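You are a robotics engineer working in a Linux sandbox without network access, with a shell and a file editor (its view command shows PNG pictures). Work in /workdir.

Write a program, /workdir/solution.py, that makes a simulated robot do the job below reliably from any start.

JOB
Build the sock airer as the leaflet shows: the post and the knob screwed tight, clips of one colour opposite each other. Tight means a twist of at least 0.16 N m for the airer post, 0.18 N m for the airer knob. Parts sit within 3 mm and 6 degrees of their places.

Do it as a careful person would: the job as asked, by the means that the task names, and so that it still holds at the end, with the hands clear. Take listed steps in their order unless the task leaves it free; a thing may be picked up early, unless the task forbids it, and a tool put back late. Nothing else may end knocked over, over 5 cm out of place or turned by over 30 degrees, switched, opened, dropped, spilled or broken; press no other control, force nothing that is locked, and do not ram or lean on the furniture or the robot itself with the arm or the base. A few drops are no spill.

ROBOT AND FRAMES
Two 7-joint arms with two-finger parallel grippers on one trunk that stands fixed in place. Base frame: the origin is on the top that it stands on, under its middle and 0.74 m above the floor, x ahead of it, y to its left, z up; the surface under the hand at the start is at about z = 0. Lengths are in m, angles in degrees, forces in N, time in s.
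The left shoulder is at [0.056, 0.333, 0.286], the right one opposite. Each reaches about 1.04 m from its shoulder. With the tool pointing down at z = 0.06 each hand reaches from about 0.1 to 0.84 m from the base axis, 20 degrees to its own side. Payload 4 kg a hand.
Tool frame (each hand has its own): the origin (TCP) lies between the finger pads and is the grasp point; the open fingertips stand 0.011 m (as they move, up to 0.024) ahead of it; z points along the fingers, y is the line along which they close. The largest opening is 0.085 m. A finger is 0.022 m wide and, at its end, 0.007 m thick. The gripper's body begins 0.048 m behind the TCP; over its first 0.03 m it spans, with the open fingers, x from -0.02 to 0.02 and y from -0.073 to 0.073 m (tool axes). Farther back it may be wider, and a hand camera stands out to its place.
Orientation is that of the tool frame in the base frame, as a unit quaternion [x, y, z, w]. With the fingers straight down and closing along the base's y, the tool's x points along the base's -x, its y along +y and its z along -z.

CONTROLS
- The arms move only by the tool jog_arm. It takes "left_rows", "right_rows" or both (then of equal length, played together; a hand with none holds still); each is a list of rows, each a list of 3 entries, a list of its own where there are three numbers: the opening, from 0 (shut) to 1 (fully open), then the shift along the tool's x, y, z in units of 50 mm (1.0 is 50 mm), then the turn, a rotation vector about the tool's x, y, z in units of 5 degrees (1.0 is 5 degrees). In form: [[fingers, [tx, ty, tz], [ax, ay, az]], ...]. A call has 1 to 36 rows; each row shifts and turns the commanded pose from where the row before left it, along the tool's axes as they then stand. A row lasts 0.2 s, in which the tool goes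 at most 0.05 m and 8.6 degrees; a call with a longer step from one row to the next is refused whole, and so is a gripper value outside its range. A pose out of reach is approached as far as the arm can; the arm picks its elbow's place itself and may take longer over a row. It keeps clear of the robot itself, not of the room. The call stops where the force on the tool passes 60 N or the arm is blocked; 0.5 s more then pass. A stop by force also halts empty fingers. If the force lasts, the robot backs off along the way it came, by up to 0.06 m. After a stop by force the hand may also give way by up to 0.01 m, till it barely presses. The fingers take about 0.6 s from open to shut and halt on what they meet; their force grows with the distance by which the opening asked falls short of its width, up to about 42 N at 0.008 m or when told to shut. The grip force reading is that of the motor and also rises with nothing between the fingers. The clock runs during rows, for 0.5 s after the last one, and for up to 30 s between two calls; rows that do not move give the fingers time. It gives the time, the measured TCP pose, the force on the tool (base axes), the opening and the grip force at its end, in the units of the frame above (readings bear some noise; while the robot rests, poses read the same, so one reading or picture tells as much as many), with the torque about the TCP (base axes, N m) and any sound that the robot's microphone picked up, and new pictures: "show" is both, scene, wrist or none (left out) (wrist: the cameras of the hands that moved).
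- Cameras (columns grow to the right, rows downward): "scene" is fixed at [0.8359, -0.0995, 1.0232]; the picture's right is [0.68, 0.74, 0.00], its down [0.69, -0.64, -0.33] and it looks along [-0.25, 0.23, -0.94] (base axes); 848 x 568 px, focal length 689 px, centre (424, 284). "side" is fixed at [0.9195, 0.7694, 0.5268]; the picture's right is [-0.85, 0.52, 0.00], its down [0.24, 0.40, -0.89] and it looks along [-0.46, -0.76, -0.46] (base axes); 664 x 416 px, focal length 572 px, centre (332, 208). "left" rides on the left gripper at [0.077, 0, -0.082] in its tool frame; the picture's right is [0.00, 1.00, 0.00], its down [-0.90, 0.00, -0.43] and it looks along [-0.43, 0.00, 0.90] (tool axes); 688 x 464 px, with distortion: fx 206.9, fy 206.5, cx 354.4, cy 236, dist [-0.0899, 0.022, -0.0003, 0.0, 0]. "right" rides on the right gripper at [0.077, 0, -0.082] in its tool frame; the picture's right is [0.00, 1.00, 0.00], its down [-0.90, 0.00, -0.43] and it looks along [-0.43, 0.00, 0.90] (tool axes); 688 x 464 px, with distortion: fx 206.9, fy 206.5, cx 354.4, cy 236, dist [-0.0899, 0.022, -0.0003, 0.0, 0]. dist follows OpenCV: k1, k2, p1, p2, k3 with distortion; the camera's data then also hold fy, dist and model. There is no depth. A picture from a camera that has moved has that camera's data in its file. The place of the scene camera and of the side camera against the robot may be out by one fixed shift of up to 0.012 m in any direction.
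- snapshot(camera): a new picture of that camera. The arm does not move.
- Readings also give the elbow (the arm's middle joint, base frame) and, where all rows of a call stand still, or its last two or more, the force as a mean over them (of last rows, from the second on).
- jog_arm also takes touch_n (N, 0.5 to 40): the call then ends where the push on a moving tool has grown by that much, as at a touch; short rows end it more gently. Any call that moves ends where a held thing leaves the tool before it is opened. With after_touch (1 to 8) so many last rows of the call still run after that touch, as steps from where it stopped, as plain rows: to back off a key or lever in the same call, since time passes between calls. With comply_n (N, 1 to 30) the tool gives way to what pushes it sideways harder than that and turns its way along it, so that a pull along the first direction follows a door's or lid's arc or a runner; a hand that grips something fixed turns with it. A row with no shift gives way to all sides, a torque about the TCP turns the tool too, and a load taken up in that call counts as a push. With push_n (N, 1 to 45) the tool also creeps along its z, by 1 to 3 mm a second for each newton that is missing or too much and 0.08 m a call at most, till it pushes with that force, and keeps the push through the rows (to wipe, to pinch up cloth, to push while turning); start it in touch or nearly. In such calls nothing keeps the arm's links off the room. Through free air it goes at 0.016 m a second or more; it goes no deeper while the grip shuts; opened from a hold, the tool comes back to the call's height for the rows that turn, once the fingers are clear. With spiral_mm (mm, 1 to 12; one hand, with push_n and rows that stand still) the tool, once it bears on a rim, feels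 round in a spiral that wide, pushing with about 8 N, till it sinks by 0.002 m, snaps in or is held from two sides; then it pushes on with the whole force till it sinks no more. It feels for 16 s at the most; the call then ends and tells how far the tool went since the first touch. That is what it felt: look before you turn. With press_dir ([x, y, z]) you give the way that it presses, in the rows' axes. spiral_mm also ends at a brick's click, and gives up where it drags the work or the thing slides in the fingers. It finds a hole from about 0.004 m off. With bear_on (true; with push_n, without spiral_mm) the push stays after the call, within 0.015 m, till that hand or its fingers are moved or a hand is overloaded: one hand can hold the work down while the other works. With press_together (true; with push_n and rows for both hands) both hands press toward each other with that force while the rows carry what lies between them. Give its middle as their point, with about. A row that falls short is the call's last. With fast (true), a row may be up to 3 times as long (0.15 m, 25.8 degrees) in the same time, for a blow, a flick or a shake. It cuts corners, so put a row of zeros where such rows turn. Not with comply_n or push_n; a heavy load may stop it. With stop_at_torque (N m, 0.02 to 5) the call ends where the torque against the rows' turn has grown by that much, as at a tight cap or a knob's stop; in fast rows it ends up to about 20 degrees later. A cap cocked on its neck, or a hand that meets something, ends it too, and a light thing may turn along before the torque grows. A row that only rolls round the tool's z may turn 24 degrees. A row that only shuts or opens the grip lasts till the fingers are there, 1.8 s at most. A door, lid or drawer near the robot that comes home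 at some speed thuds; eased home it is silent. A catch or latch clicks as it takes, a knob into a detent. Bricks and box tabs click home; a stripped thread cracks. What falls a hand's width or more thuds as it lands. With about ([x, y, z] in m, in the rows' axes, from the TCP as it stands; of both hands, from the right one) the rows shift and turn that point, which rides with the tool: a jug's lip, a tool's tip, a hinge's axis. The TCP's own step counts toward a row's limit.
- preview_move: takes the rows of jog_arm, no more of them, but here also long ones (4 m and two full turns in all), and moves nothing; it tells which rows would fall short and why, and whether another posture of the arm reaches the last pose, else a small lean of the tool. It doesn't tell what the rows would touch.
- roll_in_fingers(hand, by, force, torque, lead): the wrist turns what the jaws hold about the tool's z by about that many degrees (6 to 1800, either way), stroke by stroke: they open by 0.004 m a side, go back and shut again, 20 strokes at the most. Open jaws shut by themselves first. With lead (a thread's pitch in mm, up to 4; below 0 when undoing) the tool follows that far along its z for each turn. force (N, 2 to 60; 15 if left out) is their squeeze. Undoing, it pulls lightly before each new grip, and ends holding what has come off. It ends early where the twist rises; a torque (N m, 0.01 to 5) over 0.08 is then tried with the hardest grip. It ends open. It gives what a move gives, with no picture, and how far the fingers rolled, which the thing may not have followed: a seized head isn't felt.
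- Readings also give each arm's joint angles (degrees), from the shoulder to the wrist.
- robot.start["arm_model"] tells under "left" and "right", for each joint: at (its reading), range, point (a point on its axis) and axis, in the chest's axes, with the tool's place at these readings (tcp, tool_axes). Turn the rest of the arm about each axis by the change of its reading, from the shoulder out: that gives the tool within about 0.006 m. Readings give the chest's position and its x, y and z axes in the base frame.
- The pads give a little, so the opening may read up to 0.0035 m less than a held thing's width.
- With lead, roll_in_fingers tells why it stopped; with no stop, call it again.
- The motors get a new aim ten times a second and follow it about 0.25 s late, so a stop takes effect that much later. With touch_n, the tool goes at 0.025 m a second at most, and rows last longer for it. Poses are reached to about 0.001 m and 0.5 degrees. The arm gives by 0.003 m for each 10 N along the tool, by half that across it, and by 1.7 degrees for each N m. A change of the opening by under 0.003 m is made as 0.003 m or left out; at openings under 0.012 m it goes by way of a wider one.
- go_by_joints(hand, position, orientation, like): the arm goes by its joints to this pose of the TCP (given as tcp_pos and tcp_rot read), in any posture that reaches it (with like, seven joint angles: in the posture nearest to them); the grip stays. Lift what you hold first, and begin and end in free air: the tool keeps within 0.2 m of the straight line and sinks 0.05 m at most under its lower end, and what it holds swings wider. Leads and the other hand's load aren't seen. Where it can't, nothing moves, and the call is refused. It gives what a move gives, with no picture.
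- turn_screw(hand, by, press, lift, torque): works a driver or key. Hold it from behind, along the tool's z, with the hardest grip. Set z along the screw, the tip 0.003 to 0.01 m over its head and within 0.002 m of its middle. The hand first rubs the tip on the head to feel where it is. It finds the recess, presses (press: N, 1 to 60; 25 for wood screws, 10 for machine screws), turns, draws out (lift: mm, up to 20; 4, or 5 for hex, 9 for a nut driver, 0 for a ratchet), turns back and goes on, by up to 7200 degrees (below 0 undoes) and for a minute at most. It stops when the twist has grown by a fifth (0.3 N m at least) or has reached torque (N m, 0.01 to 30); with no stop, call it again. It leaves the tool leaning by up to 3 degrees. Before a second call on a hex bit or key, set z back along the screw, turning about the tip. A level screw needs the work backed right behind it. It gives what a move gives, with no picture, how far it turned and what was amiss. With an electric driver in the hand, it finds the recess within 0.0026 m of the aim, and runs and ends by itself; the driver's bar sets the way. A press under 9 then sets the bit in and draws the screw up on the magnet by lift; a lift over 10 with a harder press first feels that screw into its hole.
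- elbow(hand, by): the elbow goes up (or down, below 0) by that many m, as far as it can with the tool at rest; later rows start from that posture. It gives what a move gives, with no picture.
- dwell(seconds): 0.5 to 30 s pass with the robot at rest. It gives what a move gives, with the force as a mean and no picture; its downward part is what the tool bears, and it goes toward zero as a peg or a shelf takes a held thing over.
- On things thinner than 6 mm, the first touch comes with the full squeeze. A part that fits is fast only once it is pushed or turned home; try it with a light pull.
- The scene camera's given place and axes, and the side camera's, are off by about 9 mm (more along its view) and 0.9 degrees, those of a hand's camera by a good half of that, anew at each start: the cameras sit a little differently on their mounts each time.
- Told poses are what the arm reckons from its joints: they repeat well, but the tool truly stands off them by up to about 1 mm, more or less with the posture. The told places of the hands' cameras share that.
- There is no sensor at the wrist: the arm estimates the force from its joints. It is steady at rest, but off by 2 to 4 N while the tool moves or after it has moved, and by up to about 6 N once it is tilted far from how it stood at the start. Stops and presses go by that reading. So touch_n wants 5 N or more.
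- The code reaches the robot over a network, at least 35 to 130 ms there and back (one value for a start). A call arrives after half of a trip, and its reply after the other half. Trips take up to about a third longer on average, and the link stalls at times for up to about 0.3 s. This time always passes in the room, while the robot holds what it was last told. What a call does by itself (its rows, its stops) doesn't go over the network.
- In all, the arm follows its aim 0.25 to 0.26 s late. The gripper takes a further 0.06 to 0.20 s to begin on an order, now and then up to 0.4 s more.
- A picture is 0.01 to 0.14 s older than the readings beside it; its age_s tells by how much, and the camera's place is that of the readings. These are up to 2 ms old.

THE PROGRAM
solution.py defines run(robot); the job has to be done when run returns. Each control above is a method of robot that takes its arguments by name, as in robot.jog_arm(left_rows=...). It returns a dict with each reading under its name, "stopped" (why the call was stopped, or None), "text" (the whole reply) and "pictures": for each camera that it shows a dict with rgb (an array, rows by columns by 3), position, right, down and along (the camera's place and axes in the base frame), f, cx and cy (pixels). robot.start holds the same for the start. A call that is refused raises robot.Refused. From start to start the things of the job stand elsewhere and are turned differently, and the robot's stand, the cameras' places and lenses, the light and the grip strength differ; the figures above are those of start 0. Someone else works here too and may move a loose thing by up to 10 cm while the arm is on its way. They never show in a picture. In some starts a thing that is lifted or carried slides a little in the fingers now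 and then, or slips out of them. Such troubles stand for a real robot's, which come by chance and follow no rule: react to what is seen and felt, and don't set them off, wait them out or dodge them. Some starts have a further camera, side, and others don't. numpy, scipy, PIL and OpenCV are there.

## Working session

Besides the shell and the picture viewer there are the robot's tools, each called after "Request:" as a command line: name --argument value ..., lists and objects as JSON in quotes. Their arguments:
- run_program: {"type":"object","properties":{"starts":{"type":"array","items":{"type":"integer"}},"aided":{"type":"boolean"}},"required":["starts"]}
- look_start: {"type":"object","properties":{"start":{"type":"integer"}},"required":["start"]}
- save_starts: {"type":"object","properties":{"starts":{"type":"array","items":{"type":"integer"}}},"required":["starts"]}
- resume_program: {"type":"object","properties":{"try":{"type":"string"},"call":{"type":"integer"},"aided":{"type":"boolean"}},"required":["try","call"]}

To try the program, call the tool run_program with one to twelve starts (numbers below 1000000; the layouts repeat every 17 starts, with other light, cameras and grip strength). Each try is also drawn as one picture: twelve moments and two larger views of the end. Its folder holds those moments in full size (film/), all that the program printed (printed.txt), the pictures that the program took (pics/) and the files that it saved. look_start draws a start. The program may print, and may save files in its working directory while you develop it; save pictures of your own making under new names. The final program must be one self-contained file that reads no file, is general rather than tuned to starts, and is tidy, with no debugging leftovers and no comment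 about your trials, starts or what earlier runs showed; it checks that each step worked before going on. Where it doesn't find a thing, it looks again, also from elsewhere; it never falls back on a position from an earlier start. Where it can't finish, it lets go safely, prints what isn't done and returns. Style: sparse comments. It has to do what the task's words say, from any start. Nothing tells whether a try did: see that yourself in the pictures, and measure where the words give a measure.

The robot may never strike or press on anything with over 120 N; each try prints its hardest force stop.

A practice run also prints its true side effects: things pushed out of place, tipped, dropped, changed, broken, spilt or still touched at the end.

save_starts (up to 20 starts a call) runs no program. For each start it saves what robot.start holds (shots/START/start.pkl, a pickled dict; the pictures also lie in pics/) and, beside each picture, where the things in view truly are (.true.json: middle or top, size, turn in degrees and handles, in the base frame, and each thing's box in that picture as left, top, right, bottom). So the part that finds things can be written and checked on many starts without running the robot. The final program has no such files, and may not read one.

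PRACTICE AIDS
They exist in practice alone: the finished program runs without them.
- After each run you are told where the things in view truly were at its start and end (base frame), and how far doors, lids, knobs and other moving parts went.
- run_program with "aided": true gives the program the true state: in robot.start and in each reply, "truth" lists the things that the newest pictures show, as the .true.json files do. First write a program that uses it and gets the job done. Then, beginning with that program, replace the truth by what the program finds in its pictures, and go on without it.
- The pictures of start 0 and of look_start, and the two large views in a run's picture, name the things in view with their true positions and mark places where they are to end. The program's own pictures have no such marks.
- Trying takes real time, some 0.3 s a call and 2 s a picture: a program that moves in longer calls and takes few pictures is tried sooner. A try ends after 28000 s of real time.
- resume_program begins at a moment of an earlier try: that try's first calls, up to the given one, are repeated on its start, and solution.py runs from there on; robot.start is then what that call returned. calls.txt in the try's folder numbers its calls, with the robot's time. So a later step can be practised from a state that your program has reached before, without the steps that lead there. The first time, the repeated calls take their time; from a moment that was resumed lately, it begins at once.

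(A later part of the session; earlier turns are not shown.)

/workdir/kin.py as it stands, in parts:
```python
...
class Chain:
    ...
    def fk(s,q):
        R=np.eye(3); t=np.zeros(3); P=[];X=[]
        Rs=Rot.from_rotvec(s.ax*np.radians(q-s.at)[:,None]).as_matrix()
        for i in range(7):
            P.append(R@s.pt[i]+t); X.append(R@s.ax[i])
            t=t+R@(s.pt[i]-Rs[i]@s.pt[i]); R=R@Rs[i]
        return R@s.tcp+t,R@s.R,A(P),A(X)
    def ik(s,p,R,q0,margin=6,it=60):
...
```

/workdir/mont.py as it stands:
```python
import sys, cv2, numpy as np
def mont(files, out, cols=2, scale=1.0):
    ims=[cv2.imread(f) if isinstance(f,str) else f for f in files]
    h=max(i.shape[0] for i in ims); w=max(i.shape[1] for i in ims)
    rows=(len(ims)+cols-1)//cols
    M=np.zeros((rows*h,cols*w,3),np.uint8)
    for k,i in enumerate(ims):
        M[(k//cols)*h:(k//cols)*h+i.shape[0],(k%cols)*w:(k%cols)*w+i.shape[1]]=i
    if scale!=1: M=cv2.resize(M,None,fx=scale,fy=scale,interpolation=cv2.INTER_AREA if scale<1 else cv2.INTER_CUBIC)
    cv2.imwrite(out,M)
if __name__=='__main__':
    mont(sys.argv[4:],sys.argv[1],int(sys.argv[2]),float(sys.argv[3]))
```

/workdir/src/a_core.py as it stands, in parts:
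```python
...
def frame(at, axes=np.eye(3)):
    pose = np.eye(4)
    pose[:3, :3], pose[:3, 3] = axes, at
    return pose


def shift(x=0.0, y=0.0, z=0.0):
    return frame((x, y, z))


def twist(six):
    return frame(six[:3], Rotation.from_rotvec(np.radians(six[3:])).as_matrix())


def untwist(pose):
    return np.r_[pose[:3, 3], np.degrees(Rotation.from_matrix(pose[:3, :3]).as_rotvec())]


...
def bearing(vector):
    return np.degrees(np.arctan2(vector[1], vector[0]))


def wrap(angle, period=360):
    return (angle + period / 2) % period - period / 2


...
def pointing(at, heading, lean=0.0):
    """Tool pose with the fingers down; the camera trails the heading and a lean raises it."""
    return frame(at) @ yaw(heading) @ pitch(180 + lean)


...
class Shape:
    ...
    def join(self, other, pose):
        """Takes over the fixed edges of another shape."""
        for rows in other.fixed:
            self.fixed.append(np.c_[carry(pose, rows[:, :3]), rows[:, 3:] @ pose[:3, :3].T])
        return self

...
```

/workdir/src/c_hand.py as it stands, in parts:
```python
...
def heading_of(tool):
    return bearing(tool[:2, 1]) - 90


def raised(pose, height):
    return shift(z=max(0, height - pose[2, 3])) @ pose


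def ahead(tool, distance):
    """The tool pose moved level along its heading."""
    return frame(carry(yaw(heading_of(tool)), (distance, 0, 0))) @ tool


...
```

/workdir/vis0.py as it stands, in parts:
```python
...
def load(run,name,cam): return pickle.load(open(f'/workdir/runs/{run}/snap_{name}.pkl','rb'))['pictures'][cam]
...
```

Request:
run_program --starts '[18,20,30,25]' --aided true

```text
start 18: the program ran to its end; ended at 71 s after 55 calls; force stops 0; side effects: sa post is still touched; picture: runs/031_start18/film.png
truly, at the start (base frame, m): airer foot middle [0.462, -0.037, 0.021], turned -161.0 degrees; airer hub middle [0.466, -0.299, 0.014], turned 88.0 degrees; airer arm middle [0.606, 0.176, 0.07], turned 89.0 degrees; orange sock clip middle [0.607, 0.278, 0.047], turned 89.0 degrees; airer arm middle [0.55, 0.177, 0.07], turned 89.0 degrees; blue sock clip middle [0.495, 0.28, 0.047], turned 89.0 degrees; airer arm middle [0.494, 0.178, 0.07], turned 89.0 degrees; orange sock clip middle [0.551, 0.279, 0.047], turned 89.0 degrees; airer arm middle [0.438, 0.179, 0.07], turned 89.0 degrees; blue sock clip middle [0.439, 0.281, 0.047], turned 89.0 degrees; lock disc middle [0.555, -0.305, 0.009], turned 65.0 degrees; airer post middle [0.476, -0.433, 0.019], turned -20.0 degrees; airer knob middle [0.593, -0.373, 0.019], turned -122.0 degrees; airer arm tray middle [0.522, 0.219, 0.037], turned 89.0 degrees; sock airer leaflet middle [0.214, 0.023, 0.133], turned 95.0 degrees; airer post tray middle [0.524, -0.351, 0.009], turned 88.0 degrees
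truly, at the end (base frame, m): airer foot middle [0.462, -0.037, 0.021], turned -161.0 degrees; airer hub middle [0.466, -0.299, 0.014], turned 88.0 degrees; airer arm middle [0.606, 0.176, 0.07], turned 89.0 degrees; orange sock clip middle [0.607, 0.278, 0.047], turned 89.0 degrees; airer arm middle [0.55, 0.177, 0.07], turned 89.0 degrees; blue sock clip middle [0.495, 0.28, 0.047], turned 89.0 degrees; airer arm middle [0.494, 0.178, 0.07], turned 89.0 degrees; orange sock clip middle [0.551, 0.279, 0.047], turned 89.0 degrees; airer arm middle [0.438, 0.179, 0.07], turned 89.0 degrees; blue sock clip middle [0.439, 0.281, 0.047], turned 89.0 degrees; lock disc middle [0.555, -0.305, 0.009], turned 65.0 degrees; airer post middle [0.432, -0.255, 0.227], turned -62.0 degrees; airer knob middle [0.593, -0.373, 0.019], turned -122.0 degrees; airer post tray middle [0.524, -0.351, 0.009], turned 88.0 degrees; blue pyjama top middle [0.496, 0.729, 0.035], its own corners (two of the hem, then the upper outer ends) [[0.472, 0.789, 0.001], [0.519, 0.738, 0.001], [0.485, 0.623, 0.001], [0.457, 0.704, 0.001]], the middle of its top edge [0.475, 0.713, 0.077], 17% lying open; airer arm tray middle [0.522, 0.219, 0.037], turned 89.0 degrees
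[50 t66 p10] NOTE TROUBLE go_by_joints was refused: it found no way there; nothing moved
[55 t71 p10] FAIL Trouble('the right hand does not get where it should') ['File "/workdir/dev.py", line 72, in main', 'kdir/src/e_job.py", line 419, in persist', 'r/src/c_hand.py", line 157, in get_clear', 'ir/src/c_hand.py", line 142, in withdraw', 'orkdir/src/c_hand.py", line 110, in move']
[55 t71 p10] FAIL Trouble('the right han

start 20: the program ran to its end; ended at 324 s after 162 calls; force stops 0; side effects: none; picture: runs/031_start20/film.png
truly, at the start (base frame, m): airer foot middle [0.469, -0.014, 0.021], turned -152.0 degrees; airer hub middle [0.467, -0.287, 0.014], turned 117.0 degrees; airer arm middle [0.608, 0.184, 0.07], turned 90.0 degrees; orange sock clip middle [0.608, 0.285, 0.047], turned 90.0 degrees; airer arm middle [0.552, 0.184, 0.07], turned 90.0 degrees; blue sock clip middle [0.496, 0.285, 0.047], turned 90.0 degrees; airer arm middle [0.496, 0.184, 0.07], turned 90.0 degrees; orange sock clip middle [0.552, 0.285, 0.047], turned 90.0 degrees; airer arm middle [0.44, 0.184, 0.07], turned 90.0 degrees; blue sock clip middle [0.44, 0.285, 0.047], turned 90.0 degrees; lock disc middle [0.597, -0.267, 0.009], turned 175.0 degrees; airer post middle [0.48, -0.404, 0.019], turned 156.0 degrees; airer knob middle [0.595, -0.35, 0.019], turned -124.0 degrees; airer arm tray middle [0.524, 0.225, 0.037], turned 90.0 degrees; sock airer leaflet middle [0.216, 0.008, 0.133], turned 83.0 degrees; airer post tray middle [0.526, -0.326, 0.009], turned 83.0 degrees
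truly, at the end (base frame, m): airer foot middle [0.468, -0.014, 0.021], turned -155.0 degrees; airer hub middle [0.468, -0.013, 0.128], turned -175.0 degrees; airer arm middle [0.608, 0.184, 0.07], turned 90.0 degrees; orange sock clip middle [0.608, 0.285, 0.047], turned 90.0 degrees; airer arm middle [0.552, 0.184, 0.07], turned 90.0 degrees; blue sock clip middle [0.496, 0.285, 0.047], turned 90.0 degrees; airer arm middle [0.496, 0.184, 0.07], turned 90.0 degrees; orange sock clip middle [0.552, 0.285, 0.047], turned 90.0 degrees; airer arm middle [0.44, 0.184, 0.07], turned 90.0 degrees; blue sock clip middle [0.44, 0.285, 0.047], turned 90.0 degrees; lock disc middle [0.597, -0.267, 0.009], turned 175.0 degrees; airer post middle [0.468, -0.014, 0.1], turned -103.0 degrees; airer knob middle [0.598, -0.352, 0.019], turned -33.0 degrees; sock airer leaflet middle [0.216, 0.008, 0.133], turned 83.0 degrees; airer post tray middle [0.526, -0.326, 0.009], turned 83.0 degrees; airer arm tray middle [0.524, 0.225, 0.037], turned 90.0 degrees
[137 t300 p24] NOTE TROUBLE the airer is not where it was
[142 t304 p25] NOTE TROUBLE the airer is not where it was
[147 t310 p26] NOTE TROUBLE the airer is not where it was
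[152 t314 p27] NOTE TROUBLE the airer is not where it was
[157 t319 p28] NOTE TROUBLE the airer is not where it was
[162 t324 p29] NOTE TROUBLE the airer is not where it was
[162 t324 p29] FAIL Trouble('the airer is not where it was') ['File "/workdir/dev.py", line 72, in main', 'kdir/src/e_job.py", line 413, in persist', '/src/e_job.py", line 96, in prepare_left', 'src/e_job.py", line 61, in look_at_airer', 'orkdir/src/e_job.py", line 56, in locate']
[162 t324 p29] FAIL Trouble('the airer i

start 30: the program ran to its end; ended at 336 s after 162 calls; force stops 0; side effects: none; picture: runs/031_start30/film.png
truly, at the start (base frame, m): airer foot middle [0.528, -0.095, 0.021], turned 163.0 degrees; airer hub middle [0.499, -0.369, 0.014], turned -84.0 degrees; airer arm middle [0.621, 0.138, 0.07], turned 99.0 degrees; orange sock clip middle [0.606, 0.238, 0.047], turned 99.0 degrees; airer arm middle [0.566, 0.13, 0.07], turned 99.0 degrees; blue sock clip middle [0.495, 0.222, 0.047], turned 99.0 degrees; airer arm middle [0.511, 0.121, 0.07], turned 99.0 degrees; orange sock clip middle [0.551, 0.23, 0.047], turned 99.0 degrees; airer arm middle [0.455, 0.113, 0.07], turned 99.0 degrees; blue sock clip middle [0.44, 0.213, 0.047], turned 99.0 degrees; lock disc middle [0.586, -0.329, 0.009], turned 98.0 degrees; airer post middle [0.554, -0.462, 0.019], turned 3.0 degrees; airer knob middle [0.6, -0.428, 0.023], turned 98.0 degrees; airer arm tray middle [0.532, 0.166, 0.037], turned 99.0 degrees; sock airer leaflet middle [0.223, 0.0, 0.133], turned 93.0 degrees; airer post tray middle [0.534, -0.388, 0.009], turned 98.0 degrees
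truly, at the end (base frame, m): airer foot middle [0.526, -0.095, 0.021], turned 160.0 degrees; airer hub middle [0.526, -0.095, 0.128], turned -87.0 degrees; airer arm middle [0.621, 0.138, 0.07], turned 99.0 degrees; orange sock clip middle [0.606, 0.238, 0.047], turned 99.0 degrees; airer arm middle [0.566, 0.13, 0.07], turned 99.0 degrees; blue sock clip middle [0.495, 0.222, 0.047], turned 99.0 degrees; airer arm middle [0.511, 0.121, 0.07], turned 99.0 degrees; orange sock clip middle [0.551, 0.23, 0.047], turned 99.0 degrees; airer arm middle [0.455, 0.113, 0.07], turned 99.0 degrees; blue sock clip middle [0.44, 0.213, 0.047], turned 99.0 degrees; lock disc middle [0.586, -0.329, 0.009], turned 98.0 degrees; airer post middle [0.526, -0.095, 0.1], turned -106.0 degrees; airer knob middle [0.601, -0.428, 0.023], turned 98.0 degrees; airer arm tray middle [0.532, 0.166, 0.037], turned 99.0 degrees; airer post tray middle [0.534, -0.388, 0.009], turned 98.0 degrees; sock airer leaflet middle [0.223, 0.0, 0.133], turned 93.0 degrees
[137 t311 p24] NOTE TROUBLE the airer is not where it was
[142 t316 p25] NOTE TROUBLE the airer is not where it was
[147 t321 p26] NOTE TROUBLE the airer is not where it was
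[152 t326 p27] NOTE TROUBLE the airer is not where it was
[157 t331 p28] NOTE TROUBLE the airer is not where it was
[162 t336 p29] NOTE TROUBLE the airer is not where it was
[162 t336 p29] FAIL Trouble('the airer is not where it was') ['File "/workdir/dev.py", line 72, in main', 'kdir/src/e_job.py", line 413, in persist', '/src/e_job.py", line 96, in prepare_left', 'src/e_job.py", line 61, in look_at_airer', 'orkdir/src/e_job.py", line 56, in locate']
[162 t336 p29] FAIL Trouble('the airer i

start 25: the program ran to its end; ended at 74 s after 55 calls; force stops 0; side effects: sa post is still touched; picture: runs/031_start25/film.png
truly, at the start (base frame, m): airer foot middle [0.477, -0.005, 0.021], turned -97.0 degrees; airer hub middle [0.466, -0.261, 0.014], turned 94.0 degrees; airer arm middle [0.59, 0.219, 0.07], turned 80.0 degrees; orange sock clip middle [0.607, 0.319, 0.047], turned 80.0 degrees; airer arm middle [0.534, 0.229, 0.07], turned 80.0 degrees; blue sock clip middle [0.497, 0.338, 0.047], turned 80.0 degrees; airer arm middle [0.479, 0.239, 0.07], turned 80.0 degrees; orange sock clip middle [0.552, 0.329, 0.047], turned 80.0 degrees; airer arm middle [0.424, 0.248, 0.07], turned 80.0 degrees; blue sock clip middle [0.442, 0.348, 0.047], turned 80.0 degrees; lock disc middle [0.557, -0.243, 0.009], turned 116.0 degrees; airer post middle [0.504, -0.354, 0.019], turned 61.0 degrees; airer knob middle [0.609, -0.305, 0.019], turned 38.0 degrees; airer arm tray middle [0.514, 0.274, 0.037], turned 80.0 degrees; sock airer leaflet middle [0.214, -0.05, 0.133], turned 99.0 degrees; airer post tray middle [0.529, -0.306, 0.009], turned 94.0 degrees
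truly, at the end (base frame, m): airer foot middle [0.477, -0.005, 0.021], turned -97.0 degrees; airer hub middle [0.466, -0.261, 0.014], turned 94.0 degrees; airer arm middle [0.59, 0.219, 0.07], turned 80.0 degrees; orange sock clip middle [0.607, 0.319, 0.047], turned 80.0 degrees; airer arm middle [0.534, 0.229, 0.07], turned 80.0 degrees; blue sock clip middle [0.497, 0.338, 0.047], turned 80.0 degrees; airer arm middle [0.479, 0.239, 0.07], turned 80.0 degrees; orange sock clip middle [0.552, 0.329, 0.047], turned 80.0 degrees; airer arm middle [0.424, 0.248, 0.07], turned 80.0 degrees; blue sock clip middle [0.442, 0.348, 0.047], turned 80.0 degrees; lock disc middle [0.557, -0.243, 0.009], turned 116.0 degrees; airer post middle [0.459, -0.238, 0.201], turned -42.0 degrees; airer knob middle [0.607, -0.303, 0.019], turned 126.0 degrees; airer post tray middle [0.529, -0.306, 0.009], turned 94.0 degrees; sock airer leaflet middle [0.214, -0.05, 0.133], turned 99.0 degrees; airer arm tray middle [0.514, 0.274, 0.037], turned 80.0 degrees
[50 t68 p10] NOTE TROUBLE go_by_joints was refused: it found no way there; nothing moved
[55 t74 p10] FAIL Trouble('the right hand does not get where it should') ['File "/workdir/dev.py", line 72, in main', 'kdir/src/e_job.py", line 419, in persist', 'r/src/c_hand.py", line 157, in get_clear', 'ir/src/c_hand.py", line 142, in withdraw', 'orkdir/src/c_hand.py", line 110, in move']
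[55 t74 p10] FAIL Trouble('the right han
```

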